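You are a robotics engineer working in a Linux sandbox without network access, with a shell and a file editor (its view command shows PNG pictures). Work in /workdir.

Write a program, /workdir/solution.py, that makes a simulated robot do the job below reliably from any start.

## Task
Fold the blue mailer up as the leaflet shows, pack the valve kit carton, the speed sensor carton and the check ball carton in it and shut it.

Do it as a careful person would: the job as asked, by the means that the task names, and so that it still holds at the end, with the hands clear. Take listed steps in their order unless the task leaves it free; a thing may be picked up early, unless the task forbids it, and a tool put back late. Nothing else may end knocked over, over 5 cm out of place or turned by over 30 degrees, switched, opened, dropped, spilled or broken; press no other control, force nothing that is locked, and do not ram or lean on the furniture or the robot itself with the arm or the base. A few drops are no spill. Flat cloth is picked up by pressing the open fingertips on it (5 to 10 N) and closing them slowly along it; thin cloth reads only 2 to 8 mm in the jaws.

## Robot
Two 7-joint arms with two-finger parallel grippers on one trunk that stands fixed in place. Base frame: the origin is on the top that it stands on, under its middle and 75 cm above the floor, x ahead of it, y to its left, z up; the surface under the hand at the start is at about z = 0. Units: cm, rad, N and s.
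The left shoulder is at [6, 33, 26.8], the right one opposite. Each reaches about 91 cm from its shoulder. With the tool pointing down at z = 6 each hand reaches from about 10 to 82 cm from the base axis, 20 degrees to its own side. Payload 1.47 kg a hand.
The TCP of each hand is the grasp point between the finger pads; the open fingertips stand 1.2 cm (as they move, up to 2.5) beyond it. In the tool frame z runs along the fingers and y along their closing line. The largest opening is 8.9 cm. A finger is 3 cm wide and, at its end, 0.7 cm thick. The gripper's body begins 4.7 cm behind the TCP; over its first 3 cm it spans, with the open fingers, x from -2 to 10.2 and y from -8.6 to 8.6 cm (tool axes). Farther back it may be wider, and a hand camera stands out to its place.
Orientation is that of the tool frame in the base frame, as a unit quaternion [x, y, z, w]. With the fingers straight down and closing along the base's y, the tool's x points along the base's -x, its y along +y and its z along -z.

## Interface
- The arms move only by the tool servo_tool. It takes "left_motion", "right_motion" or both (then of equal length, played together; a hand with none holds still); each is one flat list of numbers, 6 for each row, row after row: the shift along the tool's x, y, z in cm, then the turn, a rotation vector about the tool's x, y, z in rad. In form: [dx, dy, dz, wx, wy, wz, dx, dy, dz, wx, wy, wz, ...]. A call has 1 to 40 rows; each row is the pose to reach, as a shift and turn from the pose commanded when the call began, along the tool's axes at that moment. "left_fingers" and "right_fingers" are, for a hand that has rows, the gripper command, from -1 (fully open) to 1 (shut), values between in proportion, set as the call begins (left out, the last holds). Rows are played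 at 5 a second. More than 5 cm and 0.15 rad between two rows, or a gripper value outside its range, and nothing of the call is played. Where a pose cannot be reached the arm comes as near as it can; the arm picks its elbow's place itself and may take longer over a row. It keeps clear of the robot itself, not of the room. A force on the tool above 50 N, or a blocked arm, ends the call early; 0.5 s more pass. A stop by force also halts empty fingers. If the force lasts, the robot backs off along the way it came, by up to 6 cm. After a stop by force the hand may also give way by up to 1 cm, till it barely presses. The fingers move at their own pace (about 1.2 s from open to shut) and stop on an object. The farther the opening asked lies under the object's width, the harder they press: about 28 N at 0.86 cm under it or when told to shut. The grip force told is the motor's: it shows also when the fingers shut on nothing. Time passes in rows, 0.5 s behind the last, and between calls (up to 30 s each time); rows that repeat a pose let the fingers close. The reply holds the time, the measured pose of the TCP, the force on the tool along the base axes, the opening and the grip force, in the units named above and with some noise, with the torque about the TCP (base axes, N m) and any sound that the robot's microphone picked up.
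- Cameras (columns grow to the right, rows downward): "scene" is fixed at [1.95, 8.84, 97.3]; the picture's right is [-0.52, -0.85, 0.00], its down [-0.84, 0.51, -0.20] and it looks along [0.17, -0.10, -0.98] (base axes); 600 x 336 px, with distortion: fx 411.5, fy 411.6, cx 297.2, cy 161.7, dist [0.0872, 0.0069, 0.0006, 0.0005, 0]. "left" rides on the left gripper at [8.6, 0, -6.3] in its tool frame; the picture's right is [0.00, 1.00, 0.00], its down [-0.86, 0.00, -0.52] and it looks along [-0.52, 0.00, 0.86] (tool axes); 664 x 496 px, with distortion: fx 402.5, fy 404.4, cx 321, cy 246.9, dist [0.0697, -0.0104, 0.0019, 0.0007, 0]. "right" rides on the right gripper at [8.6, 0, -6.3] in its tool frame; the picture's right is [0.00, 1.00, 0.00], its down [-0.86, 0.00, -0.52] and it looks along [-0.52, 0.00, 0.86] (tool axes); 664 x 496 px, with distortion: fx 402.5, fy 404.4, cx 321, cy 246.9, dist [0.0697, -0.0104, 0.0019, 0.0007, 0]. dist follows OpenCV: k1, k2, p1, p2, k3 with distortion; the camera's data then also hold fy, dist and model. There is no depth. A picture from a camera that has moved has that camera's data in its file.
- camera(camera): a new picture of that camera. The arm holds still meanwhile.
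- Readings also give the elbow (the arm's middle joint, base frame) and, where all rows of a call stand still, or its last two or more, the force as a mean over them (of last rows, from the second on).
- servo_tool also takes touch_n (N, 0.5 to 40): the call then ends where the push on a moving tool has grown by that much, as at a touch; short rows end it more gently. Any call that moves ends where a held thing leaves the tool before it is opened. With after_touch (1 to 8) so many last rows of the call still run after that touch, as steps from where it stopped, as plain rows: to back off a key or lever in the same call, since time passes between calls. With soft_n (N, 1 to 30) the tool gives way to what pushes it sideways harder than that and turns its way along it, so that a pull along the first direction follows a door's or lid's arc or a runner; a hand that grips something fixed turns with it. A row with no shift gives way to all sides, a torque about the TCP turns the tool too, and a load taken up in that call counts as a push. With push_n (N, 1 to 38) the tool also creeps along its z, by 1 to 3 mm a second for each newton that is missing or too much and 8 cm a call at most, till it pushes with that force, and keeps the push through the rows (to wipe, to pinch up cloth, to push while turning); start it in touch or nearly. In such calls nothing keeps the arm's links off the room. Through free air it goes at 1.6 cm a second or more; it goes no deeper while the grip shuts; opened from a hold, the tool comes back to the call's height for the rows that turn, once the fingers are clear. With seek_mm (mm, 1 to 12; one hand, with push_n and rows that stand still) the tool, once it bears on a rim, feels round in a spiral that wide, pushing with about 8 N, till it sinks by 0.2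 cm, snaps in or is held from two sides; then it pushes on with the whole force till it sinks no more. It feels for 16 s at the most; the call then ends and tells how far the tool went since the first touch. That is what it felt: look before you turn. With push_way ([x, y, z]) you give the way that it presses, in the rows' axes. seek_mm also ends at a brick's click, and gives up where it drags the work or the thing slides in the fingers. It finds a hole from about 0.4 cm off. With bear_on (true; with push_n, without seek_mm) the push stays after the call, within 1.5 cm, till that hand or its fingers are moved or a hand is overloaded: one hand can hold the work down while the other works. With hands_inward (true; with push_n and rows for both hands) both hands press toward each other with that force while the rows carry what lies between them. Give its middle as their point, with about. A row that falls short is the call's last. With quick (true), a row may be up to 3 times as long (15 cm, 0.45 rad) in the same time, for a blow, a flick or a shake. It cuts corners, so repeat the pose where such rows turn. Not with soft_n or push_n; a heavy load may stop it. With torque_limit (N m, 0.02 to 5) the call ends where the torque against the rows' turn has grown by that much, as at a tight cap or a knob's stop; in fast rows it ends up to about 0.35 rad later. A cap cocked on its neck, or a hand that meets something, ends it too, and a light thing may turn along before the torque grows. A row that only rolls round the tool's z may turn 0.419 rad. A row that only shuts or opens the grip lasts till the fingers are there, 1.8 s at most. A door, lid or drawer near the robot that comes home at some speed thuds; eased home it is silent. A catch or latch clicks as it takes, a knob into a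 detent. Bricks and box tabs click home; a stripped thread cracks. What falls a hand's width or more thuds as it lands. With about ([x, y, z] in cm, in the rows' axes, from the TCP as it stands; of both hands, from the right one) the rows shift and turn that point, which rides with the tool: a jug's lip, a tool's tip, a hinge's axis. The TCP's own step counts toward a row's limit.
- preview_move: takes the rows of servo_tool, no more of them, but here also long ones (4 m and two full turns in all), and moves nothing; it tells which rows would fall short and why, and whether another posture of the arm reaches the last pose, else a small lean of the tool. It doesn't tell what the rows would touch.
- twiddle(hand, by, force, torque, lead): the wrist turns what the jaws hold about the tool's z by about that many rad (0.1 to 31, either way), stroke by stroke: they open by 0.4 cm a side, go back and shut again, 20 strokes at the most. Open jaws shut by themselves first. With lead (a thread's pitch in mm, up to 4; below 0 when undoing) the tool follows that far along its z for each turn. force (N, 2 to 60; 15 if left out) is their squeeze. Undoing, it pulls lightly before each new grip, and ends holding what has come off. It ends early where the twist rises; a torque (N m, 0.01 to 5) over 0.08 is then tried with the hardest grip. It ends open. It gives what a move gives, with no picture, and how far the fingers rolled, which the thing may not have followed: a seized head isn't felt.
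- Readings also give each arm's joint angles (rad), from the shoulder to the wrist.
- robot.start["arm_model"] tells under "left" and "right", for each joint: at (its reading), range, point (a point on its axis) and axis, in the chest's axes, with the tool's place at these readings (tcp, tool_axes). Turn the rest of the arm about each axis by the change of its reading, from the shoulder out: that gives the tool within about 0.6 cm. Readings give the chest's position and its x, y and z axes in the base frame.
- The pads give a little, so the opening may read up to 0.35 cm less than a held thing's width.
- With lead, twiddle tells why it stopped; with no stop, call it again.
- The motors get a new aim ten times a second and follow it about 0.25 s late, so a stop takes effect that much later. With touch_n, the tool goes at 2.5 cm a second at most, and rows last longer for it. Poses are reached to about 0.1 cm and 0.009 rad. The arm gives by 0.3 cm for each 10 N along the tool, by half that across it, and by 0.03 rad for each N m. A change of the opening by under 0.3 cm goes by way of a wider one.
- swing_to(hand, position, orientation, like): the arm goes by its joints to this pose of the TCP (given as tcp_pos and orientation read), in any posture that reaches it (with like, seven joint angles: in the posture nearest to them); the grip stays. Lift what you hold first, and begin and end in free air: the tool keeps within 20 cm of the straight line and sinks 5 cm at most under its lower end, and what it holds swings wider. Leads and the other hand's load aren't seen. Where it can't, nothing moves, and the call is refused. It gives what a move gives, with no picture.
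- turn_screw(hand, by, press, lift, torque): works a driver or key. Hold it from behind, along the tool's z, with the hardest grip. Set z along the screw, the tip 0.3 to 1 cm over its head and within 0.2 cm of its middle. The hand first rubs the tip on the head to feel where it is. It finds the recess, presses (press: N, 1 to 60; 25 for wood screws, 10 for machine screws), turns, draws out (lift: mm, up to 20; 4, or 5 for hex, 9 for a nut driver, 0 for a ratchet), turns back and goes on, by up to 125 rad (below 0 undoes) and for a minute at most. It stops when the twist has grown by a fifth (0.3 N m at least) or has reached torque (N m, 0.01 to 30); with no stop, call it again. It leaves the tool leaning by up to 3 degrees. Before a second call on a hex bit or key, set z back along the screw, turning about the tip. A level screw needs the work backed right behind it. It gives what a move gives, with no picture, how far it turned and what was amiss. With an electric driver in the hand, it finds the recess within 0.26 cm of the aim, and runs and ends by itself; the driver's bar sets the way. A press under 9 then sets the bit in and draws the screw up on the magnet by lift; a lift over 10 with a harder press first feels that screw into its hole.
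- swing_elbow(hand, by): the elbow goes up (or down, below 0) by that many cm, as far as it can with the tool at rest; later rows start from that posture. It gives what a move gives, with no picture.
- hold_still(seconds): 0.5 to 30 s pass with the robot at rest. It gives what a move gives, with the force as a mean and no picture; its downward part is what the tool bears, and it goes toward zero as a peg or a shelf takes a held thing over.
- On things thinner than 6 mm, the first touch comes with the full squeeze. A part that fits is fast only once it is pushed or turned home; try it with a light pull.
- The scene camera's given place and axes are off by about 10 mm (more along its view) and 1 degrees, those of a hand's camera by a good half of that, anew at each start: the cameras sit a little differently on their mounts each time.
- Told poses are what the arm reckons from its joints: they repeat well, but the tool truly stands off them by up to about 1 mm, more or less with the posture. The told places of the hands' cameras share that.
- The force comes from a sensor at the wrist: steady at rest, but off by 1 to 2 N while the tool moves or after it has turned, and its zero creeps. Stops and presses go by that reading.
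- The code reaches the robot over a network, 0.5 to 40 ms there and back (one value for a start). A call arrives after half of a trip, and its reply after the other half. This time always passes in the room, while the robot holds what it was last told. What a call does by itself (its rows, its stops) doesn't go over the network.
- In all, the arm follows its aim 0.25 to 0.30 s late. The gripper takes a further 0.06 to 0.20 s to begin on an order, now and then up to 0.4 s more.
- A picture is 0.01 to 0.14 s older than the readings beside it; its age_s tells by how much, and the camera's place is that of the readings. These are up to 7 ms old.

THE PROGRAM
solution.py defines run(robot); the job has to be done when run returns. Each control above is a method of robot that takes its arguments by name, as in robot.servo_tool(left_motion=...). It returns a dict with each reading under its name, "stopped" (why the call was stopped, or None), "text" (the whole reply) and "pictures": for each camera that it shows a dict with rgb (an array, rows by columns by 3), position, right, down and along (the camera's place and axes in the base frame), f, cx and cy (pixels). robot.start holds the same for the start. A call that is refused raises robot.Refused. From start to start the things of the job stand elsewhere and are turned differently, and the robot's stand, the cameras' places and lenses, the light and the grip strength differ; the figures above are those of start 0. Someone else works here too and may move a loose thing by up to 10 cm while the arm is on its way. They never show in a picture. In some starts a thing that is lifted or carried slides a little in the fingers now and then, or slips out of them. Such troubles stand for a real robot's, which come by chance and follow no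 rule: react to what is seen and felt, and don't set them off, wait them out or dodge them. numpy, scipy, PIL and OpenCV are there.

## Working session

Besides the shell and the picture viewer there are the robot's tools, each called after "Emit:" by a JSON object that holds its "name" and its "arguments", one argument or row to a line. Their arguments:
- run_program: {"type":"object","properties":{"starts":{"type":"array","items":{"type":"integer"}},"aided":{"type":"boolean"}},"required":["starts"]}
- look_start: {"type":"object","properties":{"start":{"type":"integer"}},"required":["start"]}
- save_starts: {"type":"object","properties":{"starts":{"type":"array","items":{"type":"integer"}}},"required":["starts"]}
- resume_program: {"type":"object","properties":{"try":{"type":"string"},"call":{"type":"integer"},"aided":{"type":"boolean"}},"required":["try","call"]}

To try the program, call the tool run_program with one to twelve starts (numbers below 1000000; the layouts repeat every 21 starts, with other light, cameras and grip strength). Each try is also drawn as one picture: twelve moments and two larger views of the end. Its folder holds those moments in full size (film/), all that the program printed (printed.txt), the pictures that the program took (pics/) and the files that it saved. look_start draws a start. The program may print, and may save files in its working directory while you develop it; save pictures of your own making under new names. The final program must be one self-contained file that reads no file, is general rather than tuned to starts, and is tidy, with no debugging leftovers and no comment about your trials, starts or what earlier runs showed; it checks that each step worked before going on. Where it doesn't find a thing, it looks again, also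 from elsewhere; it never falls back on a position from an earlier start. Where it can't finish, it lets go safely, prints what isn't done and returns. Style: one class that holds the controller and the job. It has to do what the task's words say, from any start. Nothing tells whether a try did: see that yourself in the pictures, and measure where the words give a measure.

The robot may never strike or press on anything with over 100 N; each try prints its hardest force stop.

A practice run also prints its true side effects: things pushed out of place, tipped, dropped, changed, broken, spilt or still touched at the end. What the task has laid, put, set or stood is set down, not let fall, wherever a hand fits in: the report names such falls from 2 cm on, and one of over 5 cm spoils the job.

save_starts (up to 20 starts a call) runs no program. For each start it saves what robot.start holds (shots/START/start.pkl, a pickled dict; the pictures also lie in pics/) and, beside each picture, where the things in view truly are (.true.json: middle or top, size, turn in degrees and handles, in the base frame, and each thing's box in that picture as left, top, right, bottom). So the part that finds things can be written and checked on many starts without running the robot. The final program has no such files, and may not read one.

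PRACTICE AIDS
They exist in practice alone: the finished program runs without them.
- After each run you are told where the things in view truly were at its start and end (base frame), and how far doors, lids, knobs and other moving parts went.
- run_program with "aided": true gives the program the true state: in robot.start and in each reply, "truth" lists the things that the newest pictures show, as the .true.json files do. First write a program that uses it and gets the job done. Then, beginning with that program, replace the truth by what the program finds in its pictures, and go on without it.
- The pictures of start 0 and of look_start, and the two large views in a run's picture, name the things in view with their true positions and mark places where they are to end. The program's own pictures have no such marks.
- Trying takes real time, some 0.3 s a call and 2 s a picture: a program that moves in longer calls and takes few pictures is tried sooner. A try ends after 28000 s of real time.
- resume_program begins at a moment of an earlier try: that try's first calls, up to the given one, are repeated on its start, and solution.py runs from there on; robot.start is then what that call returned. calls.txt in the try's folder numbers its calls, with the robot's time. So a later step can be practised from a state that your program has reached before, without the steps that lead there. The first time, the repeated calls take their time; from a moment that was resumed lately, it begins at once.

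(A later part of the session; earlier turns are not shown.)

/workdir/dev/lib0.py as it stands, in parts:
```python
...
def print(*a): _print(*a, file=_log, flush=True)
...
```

```bash
cd /workdir; cat dev/lib0.py; cat dev/x dev/l
```

```text
import numpy as np, cv2, time
from scipy.spatial.transform import Rotation as Rot, Slerp
np.set_printoptions(precision=2, suppress=True, linewidth=200)
def rz(a): return Rot.from_euler('z', a, degrees=True).as_matrix()
def ry(a): return Rot.from_euler('y', a, degrees=True).as_matrix()
def rx(a): return Rot.from_euler('x', a, degrees=True).as_matrix()
def V(*a): return np.array(a, float)
def tool(cam, tilt=0., toward=0.):
    """fingers down, camera side towards azimuth cam; the body leans by tilt towards azimuth toward"""
    return rz(toward) @ ry(tilt) @ rz(-toward) @ rz(cam) @ np.diag([1., -1., -1.])
def tipz(gap):
    return 1.2 - 4.204 + np.sqrt(5.5**2 - (3.5465 - (8.89 - gap) / 2)**2)
def fcmd(gap): return 1 - 2 * gap / 8.89
_log = open('log.txt', 'w')
_print = print
def print(*a): _print(*a, file=_log, flush=True)
class B:
    loud = 0
    def __init__(s, robot):
        s.r = robot; s.last = robot.start; s.cmd = {}; s.T = {}; s.n = 0
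        for h in ('left', 'right'): s.cmd[h] = s.pose(h)
        s.take(s.last)
    def take(s, r):
        t = r.get('truth')
        if t:
            if isinstance(t, dict): t = t['things']
            for x in t: s.T[x['name'].replace('blue mailer ', '')] = x
            s.new = [x['name'].replace('blue mailer ', '') for x in t]
        if 'blue mailer' in s.T:
            m = s.T['blue mailer']; s.c = V(*m['centre'][:2], 0); s.yaw = m['yaw'] + 90; s.M = rz(s.yaw)
    def W(s, p, R=None):
        q = s.c + s.M @ np.array(p, float)
        return q if R is None else (q, s.M @ R)
    def tip(s, p, R, off=(0, 0, 2.44)):
        q, R = s.W(p, R); return q - R @ np.array(off, float), R
    def look(s, cam='scene'):
        r = s.r.camera(camera=cam); s.n += 1; s.take(r); s.fine()
        m = s.T['blue mailer']
        print(' [%d %s]' % (s.n, cam), m['centre'], m['yaw'], m['tilt'], s.angles())
    def pose(s, h):
        return np.array(s.last[h + '_tcp_pos'], float), Rot.from_quat(s.last[h + '_orientation']).as_matrix()
    def rows(s, h, poses):
        p0, R0 = s.cmd[h]
        return [float(v) for p, R in poses for v in np.r_[R0.T @ (p - p0), Rot.from_matrix(R0.T @ R).as_rotvec()]]
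    def line(s, a, b, step=3., turn=.12, n=None):
        w = Rot.from_matrix(a[1].T @ b[1]).as_rotvec()
        n = n or max(1, int(np.ceil(max(np.linalg.norm(b[0] - a[0]) / step, np.linalg.norm(w) / turn))))
        return [(a[0] + (b[0] - a[0]) * k / n, a[1] @ Rot.from_rotvec(w * k / n).as_matrix()) for k in range(1, n + 1)]
    def path(s, h, way, step=3.):
        ps = [s.cmd[h]]
        for w in way: ps += s.line(ps[-1], w, step)
        return ps[1:]
    def play(s, paths, fingers={}, tag='', **kw):
        n = max(len(p) for p in paths.values())
        paths = {h: p + [p[-1]] * (n - len(p)) for h, p in paths.items()}
        for i in range(0, n, 40):
            a = {h + '_motion': s.rows(h, p[i:i + 40]) for h, p in paths.items()}
            for h, f in fingers.items(): a[h + '_fingers'] = float(f)
            s.last = s.r.servo_tool(**a, **kw); s.n += 1
            for h, p in paths.items():
                s.cmd[h] = p[i:i + 40][-1]
                if s.last['stopped'] or 'push_n' in kw: s.cmd[h] = s.pose(h)
            if s.last['stopped']: break
        for h in (paths if tag or s.loud else []):
            p, R = s.pose(h)
            t = s.M.T @ (p + R @ V(0, 0, tipz(s.last[h + '_finger_gap'])) - s.c)
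            print(s.n, tag, h[0], 'tip', t, 'err', s.M.T @ (p - paths[h][-1][0]), 'F', s.M.T @ V(*s.last[h + '_ft_force']), 'gap', s.last[h + '_finger_gap'], (s.last['stopped'] or '')[:70].replace('the force on the tool changed by as much as','TOUCH'))
        for l in s.last['text'].split('\n'):
            if not l.startswith(('stop', 't:', 'left_', 'right_', 'chest', 'left joints', 'right joints', 'truth')): print('    >', l[:300])
        if 'out of reach' in s.last['text'] and not getattr(s, 'lax', 0): s.J(); s.look(); raise SystemExit
        return s.last
    def go(s, h, *way, step=3., f=None, **kw):
        return s.play({h: s.path(h, way, step)}, {} if f is None else {h: f}, **kw)
    def by(s, h, d, **kw):
        return s.go(h, (s.cmd[h][0] + s.M @ np.array(d, float), s.cmd[h][1]), **kw)
    def grip(s, h, f, n=1):
        return s.play({h: [s.cmd[h]] * n}, {h: f})
    def swing(s, h, pose, like=None):
        p, R = pose
        kw = {} if like is None else {'like': [float(v) for v in like]}
        s.last = s.r.swing_to(hand=h, position=[float(v) for v in p], orientation=[float(v) for v in Rot.from_matrix(R).as_quat()], **kw); s.n += 1
        s.cmd[h] = s.pose(h)
        print(s.n, 'swing', h, s.cmd[h][0] - p, s.last['stopped'], s.last[h+'_joint angles'])
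    def press(s, h, n, **kw):
        return s.play({h: [s.cmd[h]] * 8}, push_n=n, bear_on=True, push_way=[float(v) for v in s.cmd[h][1].T @ V(0, 0, -1)], tag='press', **kw)
    def fine(s):
        P = {'left lid wing': (16.78, 8.2), 'tuck flap': (22.16, 0), 'lid': (11.7, 0), 'back wall': (5.4, 0), 'right lid wing': (16.78, -8.2), 'left outer wall': (0, 9.3), 'right outer wall': (0, -9.3), 'front wall': (-5.4, 0),
             'left back ear': (8.62, 9), 'right back ear': (8.62, -9), 'left inner wall': (0, 16.32), 'right inner wall': (0, -16.32)}
        a = [(0, 0)]; q = [s.T['blue mailer']['centre'][:2]]
        for n in s.new:
            if n in P and abs(s.T[n]['pivot'][2] - .2) < .11 and np.linalg.norm(s.W([*P[n], 0])[:2] - s.T[n]['pivot'][:2]) < .5: a.append(P[n]); q.append(s.T[n]['pivot'][:2])
        a = np.array(a) @ [1, 1j]; q = np.array(q) @ [1, 1j]
        if len(a) > 3:
            z = np.vdot(a - a.mean(), q - q.mean()); z /= abs(z); c = q.mean() - z * a.mean()
            s.c = V(c.real, c.imag, 0); s.yaw = np.degrees(np.angle(z)); s.M = rz(s.yaw)
    def home(s):
        s.go('left', (V(30, 22, 30), s.cmd['left'][1]), f=1)
        s.go('right', (V(30, -22, 30), s.cmd['right'][1]), f=1)
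        s.swing('left', (V(30, 22, 28), tool(0)), like=[0.5, -0.5, 0, 2.3, 0, 1.3, 0])
        s.swing('right', (V(30, -22, 28), tool(0)), like=[0.5, -0.5, 0, 2.3, 0, 1.3, 0])
    def shift(s, h, c, yaw, step=1., **kw):
        p, R = s.cmd[h]; M = rz(yaw)
        return s.go(h, (V(*c, 0) + M @ s.M.T @ (p - s.c), M @ s.M.T @ R), step=step, **kw)
    def sync(s, h):
        if np.linalg.norm(s.cmd[h][0] - s.pose(h)[0]) > .15: s.cmd[h] = s.pose(h)
    def F(s, h): return s.M.T @ V(*s.last[h + '_ft_force'])
    def T_(s, h, *way, step=2., off=(0, 0, 2.44), **kw):
        return s.go(h, *[s.tip(p, R, off) for p, R in way], step=step, **kw)
    def turn(s, h, cam):
        p, R = s.cmd[h]; x = R.T @ s.M @ rz(cam)[:, 0]; a = np.arctan2(x[1], x[0]); j = s.last[h + '_joint angles'][6]
        a = min((a, a - 2 * np.pi, a + 2 * np.pi), key=lambda t: abs(j + (t if h == 'right' else -t)))
        n = int(abs(a) / .4) + 1
        s.play({h: [(p, R @ rz(np.degrees(a * k / n))) for k in range(1, n + 1)]}, tag='turn') if abs(a) < 3 else [s.play({h: [(p, s.cmd[h][1] @ rz(np.degrees(a / 2 * k / (n // 2 + 1)))) for k in range(1, n // 2 + 2)]}, tag='turn') for _ in (0, 1)]
    def pre(s, h, *way, step=1.):
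        ps = s.path(h, [s.tip(p, R) for p, R in way], step)
        while len(ps) > 40: step *= 1.3; ps = s.path(h, [s.tip(p, R) for p, R in way], step)
        r = s.r.preview_move(**{h + '_motion': s.rows(h, ps)}); s.n += 1
        t = r['text']; import re; m = re.search(r'rows? (\d+)', t)
        if m: p, R = ps[int(m.group(1)) - 1]; print(s.n, 'pre', h[0], s.M.T @ (p + R[:, 2] * 2.44 - s.c), t[:260].replace('\n', ' '))
        else: print(s.n, 'pre', h[0], t[:100].replace('\n', ' '))
    def J(s): print('   J', V(*s.last['left_joint angles']), V(*s.last['right_joint angles']))
    def hold(s, h, p, R, gap=0, via=10, N=12):
        o = (0, 0, tipz(gap))
        s.go(h, s.tip([p[0], p[1], via], R, o), s.tip([p[0], p[1], 1.8], R, o), f=fcmd(gap))
        s.by(h, [0, 0, -2], touch_n=3, step=.4)
        s.press(h, N)
    def up(s, h, z=6):
        s.cmd[h] = s.pose(h); q = (s.cmd[h][0] + V(0, 0, z), s.cmd[h][1])
        if s.go(h, q)['stopped']: s.go(h, q)
    def bite(s, h, edge, out, L, R, half=1.5, top=80, pre=.7, via=8):
        out = V(*out, 0); e = V(*edge, 0) + out * (half + .7)
        s.go(h, s.tip(e + V(0, 0, via), R), s.tip(e + V(0, 0, .9), R), f=1)
        s.by(h, [0, 0, -2], touch_n=2, step=.3)
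        s.by(h, -2 * out, touch_n=2.5, step=.2)
        p0, R0 = s.cmd[h]
        def at(d, z): return p0 + s.M @ (out * d + V(0, 0, z)), R0
        def arc(a): a = np.radians(a); return at((L - pre) * np.cos(a) - L, (L - pre) * np.sin(a))
        s.play({h: [arc(0)] * 2}, tag='pre')
        s.play({h: [arc(a) for a in (2, 5, 9, 13, 17, 21, 25, 29, 33)]}, tag='bite'); s.look()
        s.play({h: [at(-.4, 3), at(.8, 3), at(.8, 1.5), at(.8, .15), at(.4, .15)]}); s.look()
        def arc(a): a = np.radians(a); return at(L * (np.cos(a) - 1) + .15 * np.sin(a), max(.15, L * np.sin(a) - 1.3 + .5 * min(a, 1)))
        s.play({h: [arc(a) for a in np.arange(10, top + 1, 5)]}, tag='bite2'); s.look()
    def nip(s, h, edge, out, L, R, gap=8.89, pre=.6, via=8, top=40):
        """pad of the outer finger lifts an edge; returns at(d, z) for that pad's tip"""
        out = V(*out, 0); o = V(0, np.sign((s.M @ out) @ (s.M @ R)[:, 1]) * gap / 2, tipz(gap)); e = V(*edge, 0) + out * .7
        s.go(h, s.tip(e + V(0, 0, via), R, o), s.tip(e + V(0, 0, .9), R, o), f=fcmd(gap))
        s.by(h, [0, 0, -2], touch_n=2, step=.3)
        s.by(h, -2 * out, touch_n=2.5, step=.2)
        p0, R0 = s.cmd[h]; print('edge found at', s.M.T @ (p0 + R0 @ o - s.c))
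        def at(d, z): return p0 + s.M @ (out * d + V(0, 0, z)), R0
        def arc(a): a = np.radians(a); return at((L - pre) * np.cos(a) - L, (L - pre) * np.sin(a))
        s.play({h: [arc(0)] * 2}, tag='pre')
        s.play({h: [arc(a) for a in (2, 5, 9, 13, 17, 21, 25, 29, 33)]}, tag='bite'); s.look()
        s.play({h: [at(-.4, 3), at(.8, 3), at(.8, 1.5), at(.8, .15), at(.4, .15)]})
        def arc(a): a = np.radians(a); return at(L * (np.cos(a) - 1) + .15 * np.sin(a), max(.15, L * np.sin(a) - 1.3 + .5 * min(a, 1)))
        s.play({h: [arc(a) for a in np.arange(10, top + 1, 5)]}, tag='bite2'); s.look()
        return at
    def park(s, h, name, xy, cam=None):
        t = s.T[name + ' carton']; a = (t['yaw'] + 90) % 180 - 90
        R = tool(a); p = V(*t['centre'][:2], 2.8); up = V(0, 0, 8)
        s.go(h, (p + up, R), (p, R), f=fcmd(6.5), step=2.5)
        s.grip(h, fcmd(t['size'][1] - .6), 4)
        q = V(*xy, 2.85); R2 = tool(0)
        s.go(h, (p + up, R), (q + up, R2), (q, R2), step=2)
        s.grip(h, fcmd(6.5), 3); s.go(h, (q + 2 * up, R2))
    def carry(s, c, yaw):
        R = {'left': tool(90), 'right': tool(-90)}; S = {'left': 1, 'right': -1}
        s.play({h: [*s.path(h, [s.tip([24.2, S[h] * 10.3, 12], R[h]), s.tip([24.2, S[h] * 10.3, 1], R[h])])] for h in R}, {'left': 1, 'right': 1})
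        s.play({h: s.path(h, [s.tip([24.2, S[h] * 10.3, .12], R[h])], .3) for h in R})
        s.play({h: s.path(h, [s.tip([24.2, S[h] * 9.05, .12], R[h])], .3) for h in R}, tag='squeeze')
        c0, y0 = s.c.copy(), s.yaw; P = {h: [] for h in R}
        n = int(np.linalg.norm(V(*c, 0) - c0) + abs(yaw - y0) / 2 + 2)
        for k in range(1, n + 1):
            s.c = c0 + (V(*c, 0) - c0) * k / n; s.yaw = y0 + (yaw - y0) * k / n; s.M = rz(s.yaw)
            for h in R: P[h].append(s.tip([24.2, S[h] * 9.05, .12], R[h]))
        s.play(P, tag='carry')
        s.play({h: s.path(h, [s.tip([24.2, S[h] * 10.3, .2], R[h]), s.tip([24.2, S[h] * 10.3, 10], R[h])]) for h in R})
    def ratchet(s, h, edge, out, L, R, gap=8.89, pre=.6, via=8, top=88):
        """pad of the outer finger lifts an edge in two goes; returns at(d, z) for that pad's tip"""
        out = V(*out, 0); o = V(0, np.sign((s.M @ out) @ (s.M @ R)[:, 1]) * gap / 2, tipz(gap)); e = V(*edge, 0) + out * .7
        s.go(h, s.tip(e + V(0, 0, via), R, o), s.tip(e + V(0, 0, .9), R, o), f=fcmd(gap))
        s.by(h, [0, 0, -2], touch_n=2, step=.3)
        z0 = s.cmd[h][0][2]
        for rho, angles in ((0, (2, 5, 9, 13, 17, 21, 25, 29, 33)), (7, (9, 12, 16, 20, 25, 30, 36, 42, 48, 54, 60, 67, 74, 81, 88))):
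            s.by(h, -2 * out, touch_n=2.5, step=.2)
            p0, R0 = s.cmd[h]; p0 = V(*p0[:2], z0); print('edge found at', s.M.T @ (p0 + R0 @ o - s.c))
            def at(d, z): return p0 + s.M @ (out * d + V(0, 0, z)), R0
            def arc(a):
                r = L - pre * np.interp(a, [25, 60], [1, .3]); t = np.radians(a); t0 = np.radians(rho)
                return at(r * np.cos(t) - L * np.cos(t0), max(0, r * np.sin(min(t, 1.0)) - L * np.sin(t0)))
            s.play({h: [arc(rho)] * 2}, tag='pre')
            s.play({h: [arc(a) for a in angles if a <= top]}, tag='bite'); s.look()
            if rho == 0: s.play({h: [at(-.4, 3), at(.6, 3), at(.6, 1.5), at(.6, .3), at(.6, 0)]}); s.look()
        return at
    def push(s, h, n, way, rows=6, **kw):
        return s.play({h: [s.cmd[h]] * rows}, push_n=n, push_way=[float(v) for v in s.cmd[h][1].T @ s.M @ V(*way)], tag='push', **kw)
    def lift(s, h, edge, out, L, R, N=6, via=8, top=88, half=1.5):
        out = V(*out, 0); e = V(*edge, 0) + out * (half + .6)
        s.go(h, s.tip(e + V(0, 0, via), R), s.tip(e + V(0, 0, .9), R), f=1)
        s.by(h, [0, 0, -2], touch_n=2, step=.3)
        home = s.cmd[h]
        for rho, angles in ((0, (2, 5, 9, 13, 17, 21, 25, 29, 33)), (7, (9, 12, 16, 20, 25, 30, 36, 42, 48, 54, 60, 67, 74, 81, 88))):
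            if rho == 0:
                s.push(h, N, -out)
                p0, R0 = s.cmd[h]; pre = N / 15; p0 = p0 + s.M @ out * 0; s.cmd[h] = (p0 - s.M @ out * pre, R0)
            def at(d, z): return p0 + s.M @ (out * d + V(0, 0, z)), R0
            def arc(a):
                r = L - pre * np.interp(a, [25, 60], [1, .3]); t = np.radians(a); t0 = np.radians(rho)
                return at(r * np.cos(t) - L * np.cos(t0), max(0, r * np.sin(min(t, 1.0)) - L * np.sin(t0)))
            if rho: s.play({h: [arc(rho)] * 2}, tag='pre')
            s.play({h: [arc(a) for a in angles if a <= top]}, tag='bite'); s.look()
            if rho == 0: s.play({h: [at(-.4, 3), at(.6, 3), at(.6, 1.5), at(.6, .3), at(.6, 0)]}, tag='down'); s.look()
    def angles(s):
        o = []; s.old = getattr(s, 'old', {})
        for n in s.new:
            if 'now' in s.T[n] and abs(s.T[n]['now'] - s.old.get(n, 0)) > 1.5:
                s.old[n] = s.T[n]['now']; o.append('%s %.0f' % (n.replace('left ', 'L').replace('right ', 'R').replace(' wall', '').replace('tuck ', '').replace('lid w', 'w'), s.old[n]))
        return ', '.join(o)
    def lift(s, h, edge, out, L, R, N=7, via=8, top=88, half=1.5):
        out = V(*out, 0); e = V(*edge, 0) + out * (half + .6)
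        s.go(h, s.tip(e + V(0, 0, via), R), s.tip(e + V(0, 0, .9), R), f=1)
        s.by(h, [0, 0, -2], touch_n=2, step=.3)
        s.push(h, N, -out)
        p0, R0 = s.cmd[h]; way = [float(v) for v in R0.T @ s.M @ -out]
        def at(d, z): return p0 + s.M @ (out * d + V(0, 0, z)), R0
        def arc(a, rho=0):
            t = np.radians(a); t0 = np.radians(rho)
            return at(L * (np.cos(t) - np.cos(t0)), max(0, L * (np.sin(min(t, 1.0)) - np.sin(t0))))
        s.play({h: [arc(a) for a in (3, 7, 12, 17, 22, 27, 32, 37)]}, push_n=N, push_way=way, tag='bite'); s.look()
        s.play({h: [at(-.4, 3.5), at(.6, 3.5), at(.6, 1.5), at(.6, .3), at(.6, 0)]}, tag='down'); s.look()
        s.sync(h)
        s.play({h: [arc(a, 7) for a in (7, 12, 16, 20, 25, 30, 36, 42, 48, 54, 60, 67, 74, 81, 88) if a <= top]}, tag='bite2') if 0 else 0
        return at
    def lift(s, h, edge, out, L, R, N=6, via=8, top=88, half=1.5):
        out = V(*out, 0); e = V(*edge, 0) + out * (half + .6)
        s.go(h, s.tip(e + V(0, 0, via), R), s.tip(e + V(0, 0, .9), R), f=1)
        s.by(h, [0, 0, -2], touch_n=2, step=.3)
        s.push(h, N, -out)
        p0, R0 = s.cmd[h]; way = [float(v) for v in R0.T @ s.M @ -out]
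        def at(d, z): return p0 + s.M @ (out * d + V(0, 0, z)), R0
        def arc(a, rho=0):
            t = np.radians(a); t0 = np.radians(rho)
            return at(L * (np.cos(t) - np.cos(t0)), max(0, L * (np.sin(min(t, 1.0)) - np.sin(t0))))
        s.play({h: [arc(a) for a in (3, 7, 12, 17, 22, 27, 32, 37)]}, push_n=N, push_way=way, tag='bite'); s.look()
        return at
    def lift(s, h, edge, out, L, R, N=7, via=8, top=88, half=1.5, off=(0, 0, 2.44), f=1):
        out = V(*out, 0); e = V(*edge, 0) + out * (half + .6)
        s.sync(h)
        s.go(h, s.tip(e + V(0, 0, via), R, off), s.tip(e + V(0, 0, .9), R, off), f=f)
        s.by(h, [0, 0, -2], touch_n=2, step=.3)
        s.push(h, N, -out, rows=8)
        p0, R0 = s.cmd[h]
        def at(d, z): return p0 + s.M @ (out * d + V(0, 0, z)), R0
        def arc(a, rho=0, pre=0):
            t = np.radians(a); t0 = np.radians(rho)
            return at((L - pre) * np.cos(t) - L * np.cos(t0), max(0, (L - pre) * np.sin(min(t, 1.0)) - L * np.sin(t0)))
        s.play({h: [arc(a, 0, min(.15, a / 60)) for a in [*np.arange(1.2, 15, 1.2), *np.arange(16, 37, 2)]]}, tag='bite'); s.look()
        s.play({h: [at(-.4, 3.5), at(.8, 3.5), at(.8, 1.5), at(.8, .2)]}); s.look()
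        s.sync(h)
        s.play({h: [at(.1, .1)] + [arc(a, 10, .25) for a in (10, 13, 16, 20, 25, 30, 36, 42, 48, 54, 60, 67, 74, 81, 88) if a <= top]}, tag='bite2'); s.look()
        return at
    def ratchet(s, h, edge, out, L, R, gap=8.89, N=9, via=8, top=88):
        out = V(*out, 0); o = V(0, np.sign((s.M @ out) @ (s.M @ R)[:, 1]) * gap / 2, tipz(gap)); e = V(*edge, 0) + out * .6
        s.sync(h)
        s.go(h, s.tip(e + V(0, 0, via), R, o), s.tip(e + V(0, 0, .9), R, o), f=fcmd(gap))
        s.by(h, [0, 0, -2], touch_n=2, step=.3)
        s.push(h, N, -out, rows=6)
        p0, R0 = s.cmd[h]; way = [float(v) for v in R0.T @ s.M @ -out]
        def at(d, z): return p0 + s.M @ (out * d + V(0, 0, z)), R0
        def arc(a, rho=0, pre=0):
            t = np.radians(a); t0 = np.radians(rho)
            return at((L - pre) * np.cos(t) - L * np.cos(t0), max(0, (L - pre) * np.sin(min(t, 1.0)) - L * np.sin(t0)))
        pre = lambda a: np.interp(a, [0, 4, 36], [0, .22, .5])
        s.play({h: [arc(a, 0, pre(a)) for a in (2, 4, 7, 10, 13)]}, tag='bite'); s.look()
        s.play({h: [arc(a, 0, pre(a)) for a in (16, 20, 24, 28, 32, 36)]}, tag='bite'); s.look()
        s.play({h: [at(-.2, 3.3), at(1, 3.3), at(1, 1.5), at(1, .4)]}); s.look()
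        s.sync(h)
        s.play({h: [at(.4, .05)] + [arc(a, 7, .4) for a in (7, 9, 12, 16, 20, 25, 30, 36, 42, 48, 54, 60, 67, 74, 81, 88) if a <= top]}, tag='bite2'); s.look()
#!/bin/bash
cd /workdir; cat dev/lib0.py > solution.py; cat >> solution.py; python3 -m py_compile solution.py
#!/bin/bash
d=$(ls -d /workdir/runs/* | tail -1); echo $d; date +%T; cat $d/log.txt | ${1:-cat}
```

```bash
cd /workdir; sed -n '/^def run/,$p' runs/038_start0/solution.py; tail -5 runs/038_start0/calls.txt; ls runs/038_start0 runs/038_start0/pics; cat dev/m.py
```

```text
def run(robot):
    b = B(robot); b.look()
    b.hold('right', [15.5, -6], tool(-90), gap=8, via=6, N=26)
    b.ratchet('left', [27.8, 3.5], (1, 0), 5.6, tool(90, 2.5, 0))
    b.T_('left', ([22.16 - 4.3, 3.5, 3], tool(90)), ([22.16 - 4.3, 3.5, 2.5], tool(90)), off=(0,0,1.2))
    b.T_('left', *[([22.2 - g / 2, 3.5, 1.3], tool(90)) for g in (8, 6.5, 5, 3.5, 2, .5, 0, 0, 0)], f=1, tag='pinch'); b.look()
    if b.last['left_finger_gap'] < .1: return
    b.up('right', 5); b.shift('left', (16, 4), 0, step=1.5); b.look()
    b.sync('right'); b.T_('right', ([12, -16, 6], tool(-90, 10, 0)))
    b.hold('right', [3, -20.3], tool(-90, 12, 0), via=4, N=15)
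    def arc(g, beta=0, r=16.85):
        a = g + beta; t = np.radians(a); R = tool(90, np.interp(a, [70, 115, 170], [0, 15, 15]), 180); q = np.radians(beta)
        return V(-5.4 + 10.8 * np.cos(q) + r * np.cos(t), 3.5, .15 + 10.8 * np.sin(q) + r * np.sin(t)) - R[:, 2] * 1.15, R
    b.T_('left', *[arc(a) for a in range(5, 96, 5)], *[arc(a) for a in range(90, 44, -7)], tag='arc'); b.look(); b.J()
    b.up('right', 6)
    b.shift('left', (25, 0), 0, step=1.5); b.look()
    b.sync('right'); b.hold('right', [-8.4, -6], tool(-90), gap=0, via=6, N=15)
    b.T_('left', *[arc(48 - be / 3, be) for be in range(5, 61, 5)], tag='front'); b.look()
    b.T_('left', *[arc(48 - be / 3, be) for be in range(55, 29, -5)], tag='front'); b.look()
    b.up('right', 8)
    b.T_('left', *[arc(48 - be / 3, be) for be in range(25, -1, -5)], tag='front'); b.look()
    b.sync('right'); b.hold('right', [1.5, -20.3], tool(-90), gap=4, via=8, N=20)
    b.T_('left', *[arc(a) for a in range(55, 134, 6)], *[arc(a) for a in range(126, 59, -6)], tag='arc'); b.look()
    b.grip('left', fcmd(4), 3); b.by('left', [0, 0, 7]); b.look()
71 133.2 s servo_tool
72 133.2 s camera
73 135.0 s servo_tool
74 136.2 s servo_tool
75 136.2 s camera
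runs/038_start0:
calls.txt
film
film.png
log.txt
pics
printed.txt
solution.py

runs/038_start0/pics:
037_scene.json
037_scene.png
038_scene.json
038_scene.png
048_scene.json
048_scene.png
050_scene.json
050_scene.png
052_scene.json
052_scene.png
054_scene.json
054_scene.png
057_scene.json
057_scene.png
061_scene.json
061_scene.png
069_scene.json
069_scene.png
072_scene.json
072_scene.png
078_scene.json
078_scene.png
080_scene.json
080_scene.png
083_scene.json
083_scene.png
089_scene.json
089_scene.png
092_scene.json
092_scene.png
import sys,glob,os,numpy as np
from PIL import Image, ImageDraw
# usage: m.py run cols scale idx...   (idx into the pictures the program took, sorted; negative from end; 'all')
run=sorted(glob.glob('runs/%s*'%sys.argv[1]))[-1] if sys.argv[1]!='-' else sorted(glob.glob('runs/*'))[-1]
cols=int(sys.argv[2]); sc=float(sys.argv[3])
fs=sorted(f for f in glob.glob(run+'/pics/*.png') if not os.path.basename(f).startswith('000'))
sel=[]
for a in sys.argv[4:]:
    if a=='all': sel+=fs
    elif a in('left','right','scene'): sel+=[f for f in fs if a in f]
    elif a=='hand': sel+=[f for f in fs if 'scene' not in f]
    elif ':' in a:
        i,j=a.split(':'); sel+=fs[int(i) if i else None:int(j) if j else None]
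    else: sel.append(fs[int(a)])
ims=[Image.open(f).convert('RGB') for f in sel]
W=int(max(i.width for i in ims)*sc);H=int(max(i.height for i in ims)*sc)
out=Image.new('RGB',(W*cols,H*((len(ims)+cols-1)//cols)))
for k,(f,i) in enumerate(zip(sel,ims)):
    i=i.resize((int(i.width*sc),int(i.height*sc)),Image.LANCZOS)
    ImageDraw.Draw(i).text((3,3),'%d %s'%(fs.index(f),os.path.basename(f)[:-4]),fill=(255,255,0))
    out.paste(i,(W*(k%cols),H*(k//cols)))
out.save('tmp/m.png'); print(run,len(fs),out.size)
```

View /workdir/runs/038_start0/film.png

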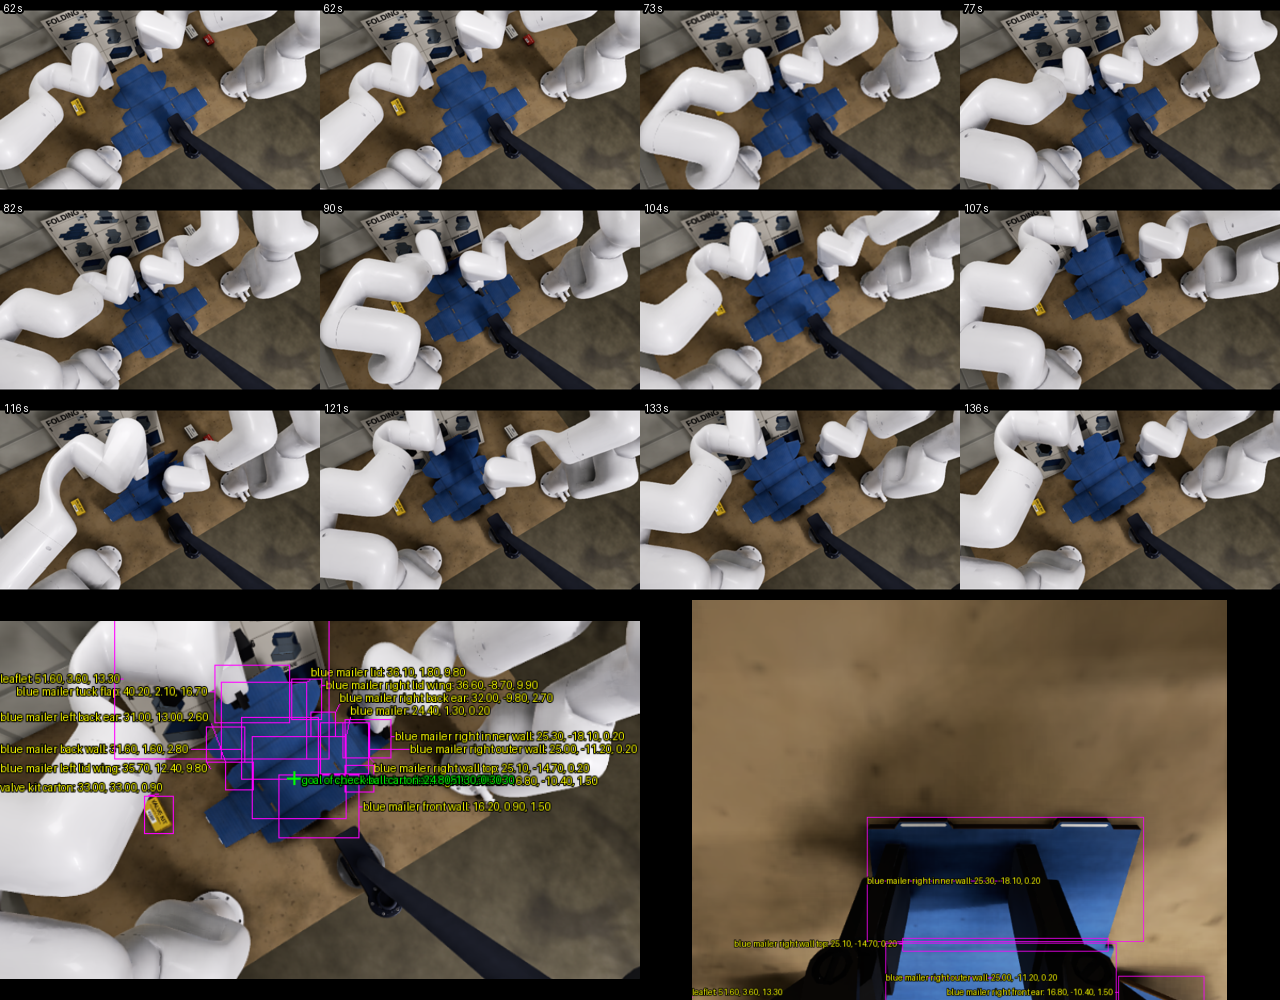

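```bash
cd /workdir; ls start0/pics tmp | head -80; cat runs/038_start0/log.txt | cut -c1-200 | tail -30
```

```text
start0/pics:
000_left.json
000_left.png
000_right.json
000_right.png
000_scene.json
000_scene.png

tmp:
a.png
b.png
leaf.py
m.png
r.py
s17.py
sc0.png
sc12.png
sc18.png
sc6.png
 [1 scene] [9.0, 4.9, 0.2] -90.0 0 
4 press r tip [15.6  -5.92  0.22] err [ 0.13  0.02 -0.28] F [-1.67 -9.39 26.4 ] gap 8.53 
7 push l tip [23.26  3.65  0.33] err [-0.63  0.15  0.07] F [9.02 2.73 0.1 ] gap 8.93 
8 bite l tip [22.97  3.72  1.51] err [ 0.15  0.06 -0.01] F [11.44  4.81 -1.  ] gap 8.93 
 [9 scene] [8.8, 4.8, 0.2] -89.0 0 flap 13
10 bite l tip [22.21  3.39  3.52] err [ 0.19 -0.01  0.19] F [11.11  4.75  3.  ] gap 8.93 
 [11 scene] [8.8, 4.8, 0.2] -89.0 0 flap 35
 [13 scene] [8.8, 4.8, 0.2] -89.0 0 flap 12
14 bite2 l tip [18.43  3.24  4.26] err [ 0.3  -0.14  0.24] F [6.91 0.44 2.6 ] gap 8.93 
 [15 scene] [8.8, 4.8, 0.2] -89.0 0 flap 83
17 pinch l tip [22.15  3.26  1.66] err [-0.01 -0.21  0.37] F [ 0.55 -2.21  6.2 ] gap 0.35 
 [18 scene] [8.7, 4.7, 0.2] -88.0 0 flap 88
 [22 scene] [16.1, 4.1, 0.2] -90.0 0 flap 89
26 press r tip [  2.96 -20.39   0.31] err [ 0.03 -0.01 -0.07] F [-3.8 -3.2 15.2] gap 0.0 
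27 arc l tip [16.83  3.47 14.28] err [0.18 0.01 0.46] F [-1.3 -0.9 -1. ] gap 0.28 
 [28 scene] [16.2, 4.3, 0.4] -90.0 0 flap 41, Rinner 2, Router -2, lid 3, back 45
   J [ 1.25 -0.29 -0.49  2.49 -0.15  0.91  2.44] [ 1.07 -0.29 -0.33  3.01  0.1   0.56  2.25]
 [31 scene] [24.9, 0.2, 0.3] -90.0 1 Router -0
34 press r tip [-8.39 -5.95  0.27] err [-0.    0.01 -0.03] F [-2.2 -5.5 15.5] gap 0.0 
35 front l tip [ 0.66  3.71 27.86] err [0.21 0.24 0.38] F [ 0.3 -3.5 -4.8] gap 0.33 
 [36 scene] [22.3, 0.6, 4.9] -89.0 59 flap 9, front 57, lid -1, back 30
37 front l tip [10.5   3.57 22.93] err [0.25 0.11 0.62] F [ 0.25 -3.   -0.4 ] gap 0.33 
 [38 scene] [24.4, 0.8, 2.6] -88.0 27 flap 12, front 26, lid 1, back 50
40 front l tip [16.84  3.59 14.15] err [0.18 0.12 0.33] F [0.01 0.2  0.  ] gap 0.28 
 [41 scene] [24.5, 1.2, 0.2] -88.0 0 flap 41, lid 2, back 46
44 press r tip [  1.58 -20.34   0.25] err [ 0.09  0.01 -0.09] F [-3.6  -5.17 21.2 ] gap 4.15 
45 arc l tip [13.94  3.6  16.23] err [0.13 0.14 0.35] F [-1.07 -1.86 -1.3 ] gap 0.33 
 [46 scene] [24.4, 1.3, 0.3] -87.0 0 flap 29, Router -3, back 57
 [49 scene] [24.4, 1.3, 0.2] -87.0 0 Router -1, flap 5
```

```bash
cd /workdir; cat tmp/leaf.py; ls runs; python3 - <<'E'
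import json
t=json.load(open('shots/0/pics/000_scene.true.json'))
t=t['things'] if isinstance(t,dict) else t
for x in t: print({k:v for k,v in x.items() if k!='box'})
E
```

```text
import sys; sys.path.insert(0,'dev')
from rect import *
import pickle,glob
best=[]
for i in range(21):
    s=pickle.load(open(f'shots/{i}/start.pkl','rb'))
    for t in json.load(open(f'shots/{i}/pics/000_scene.true.json'))['things']:
        if t['name']=='leaflet': L=t
    a=np.radians(L['yaw']+90); n=np.array([np.cos(a),np.sin(a),0]); l=np.array([-n[1],n[0],0])
    o=np.array([*L['centre'][:2],0])-9.65*n
    up=n*np.sin(np.radians(27))+np.array([0,0,np.cos(np.radians(27))])
    S=22
    A,Bv=np.meshgrid(np.arange(21,-21,-1/S),np.arange(30,0,-1/S))
    P=o+A[...,None]*l+Bv[...,None]*up
    for k in ('left','right'):
        c=s['pictures'][k]
        uv=proj(c,P).astype(np.float32)
        ok=((uv[...,0]>0)&(uv[...,0]<664)&(uv[...,1]>0)&(uv[...,1]<496)&((P-c['position'])@c['along']>0)).mean()
        best.append((ok,i,k,cv2.remap(c['rgb'],uv[...,0],uv[...,1],cv2.INTER_CUBIC)))
best.sort(key=lambda x:-x[0]); print([b[:3] for b in best[:4]])
Image.fromarray(np.hstack([b[3] for b in best[:2]])).save('tmp/m.png')
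002_start1
004_start0
005_start0
006_start0
007_start0
008_start0
009_start0
010_start0
011_start0
012_start0
013_start0
014_start0
015_start0
016_start0
017_start0
018_start0
019_start0
020_start0
021_start0
022_start0
023_start0
024_start0
025_start0
026_start0
027_start0
028_start0
029_start0
030_start0
031_start0
032_start0
033_start0
034_start0
035_start0
036_start0
037_start0
038_start0
{'name': 'blue mailer', 'centre': [13.0, -0.9, 0.2], 'size': [18.6, 10.8, 0.3], 'yaw': -92.0, 'tilt': 0, 'foot_top_z': [0.0, 0.3]}
{'name': 'valve kit carton', 'centre': [23.6, 23.8, 0.9], 'size': [7.2, 3.6, 1.7], 'yaw': -110.0, 'tilt': 0, 'foot_top_z': [0.0, 1.7]}
{'name': 'blue mailer inside', 'top': [13.4, -0.9, 0.3], 'size': [14.2, 8.1], 'yaw': -92.0}
{'name': 'speed sensor carton', 'centre': [32.5, -20.9, 0.9], 'size': [6.6, 3.8, 1.8], 'yaw': 63.0, 'tilt': 0, 'foot_top_z': [0.0, 1.8]}
{'name': 'check ball carton', 'centre': [23.1, -22.9, 0.8], 'size': [4.8, 3.4, 1.6], 'yaw': 168.0, 'tilt': 0, 'foot_top_z': [0.0, 1.6]}
{'name': 'leaflet', 'centre': [51.6, 3.6, 13.3], 'size': [42.0, 19.3, 26.5], 'yaw': -95.0, 'tilt': 0, 'foot_top_z': [0.0, 26.5]}
{'name': 'blue mailer left lid wing', 'centre': [30.3, 9.1, 0.2], 'handles': [[31.4, 11.3, 0.2]], 'moves': 'turns', 'axis': [1.0, -0.03, 0.0], 'pivot': [30.0, 6.8, 0.2], 'now': 0.0, 'shut_open': [90.0, 0.0]}
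{'name': 'blue mailer tuck flap', 'centre': [38.0, -1.7, 0.2], 'handles': [[40.0, -1.8, 0.2]], 'moves': 'turns', 'axis': [-0.03, -1.0, 0.0], 'pivot': [35.1, -1.6, 0.2], 'now': 0.0, 'shut_open': [90.0, 0.0]}
{'name': 'blue mailer lid', 'centre': [29.9, -1.4, 0.2], 'moves': 'turns', 'axis': [-0.03, -1.0, 0.0], 'pivot': [24.7, -1.3, 0.2], 'now': 0.0, 'shut_open': [90.0, 0.0]}
{'name': 'blue mailer left back ear', 'centre': [21.8, 10.2, 0.2], 'handles': [[21.4, 12.0, 0.2]], 'moves': 'turns', 'axis': [1.0, -0.03, 0.0], 'pivot': [21.9, 7.8, 0.2], 'now': -0.0, 'shut_open': [90.0, 0.0]}
{'name': 'blue mailer back wall', 'centre': [21.6, -1.2, 0.2], 'moves': 'turns', 'axis': [-0.03, -1.0, 0.0], 'pivot': [18.4, -1.1, 0.2], 'now': -0.0, 'shut_open': [90.0, 0.0]}
{'name': 'blue mailer right lid wing', 'centre': [29.6, -11.9, 0.2], 'handles': [[30.6, -14.3, 0.2]], 'moves': 'turns', 'axis': [-1.0, 0.03, 0.0], 'pivot': [29.5, -9.6, 0.2], 'now': 0.0, 'shut_open': [90.0, 0.0]}
{'name': 'blue mailer right back ear', 'centre': [21.0, -12.5, 0.2], 'handles': [[20.6, -14.3, 0.2]], 'moves': 'turns', 'axis': [-1.0, 0.03, 0.0], 'pivot': [21.3, -10.2, 0.2], 'now': -0.0, 'shut_open': [90.0, 0.0]}
{'name': 'blue mailer left outer wall', 'centre': [13.4, 11.6, 0.2], 'moves': 'turns', 'axis': [1.0, -0.03, 0.0], 'pivot': [13.3, 8.4, 0.2], 'now': 0.0, 'shut_open': [90.0, 0.0]}
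{'name': 'blue mailer left wall top', 'centre': [13.5, 15.1, 0.2], 'moves': 'turns', 'axis': [1.0, -0.03, 0.0], 'pivot': [13.5, 14.7, 0.2], 'now': -0.0, 'shut_open': [90.0, 0.0]}
{'name': 'blue mailer left inner wall', 'centre': [13.6, 18.5, 0.2], 'handles': [[13.7, 20.8, 0.2]], 'moves': 'turns', 'axis': [1.0, -0.03, 0.0], 'pivot': [13.5, 15.4, 0.2], 'now': -0.0, 'shut_open': [90.0, 0.0]}
```

```bash
cd /workdir; python3 tmp/leaf.py
```

```text
[(np.float64(0.8366260002623639), 3, 'left'), (np.float64(0.8364767807949626), 5, 'right'), (np.float64(0.8345008526826708), 16, 'left'), (np.float64(0.8142283221828677), 14, 'right')]
```

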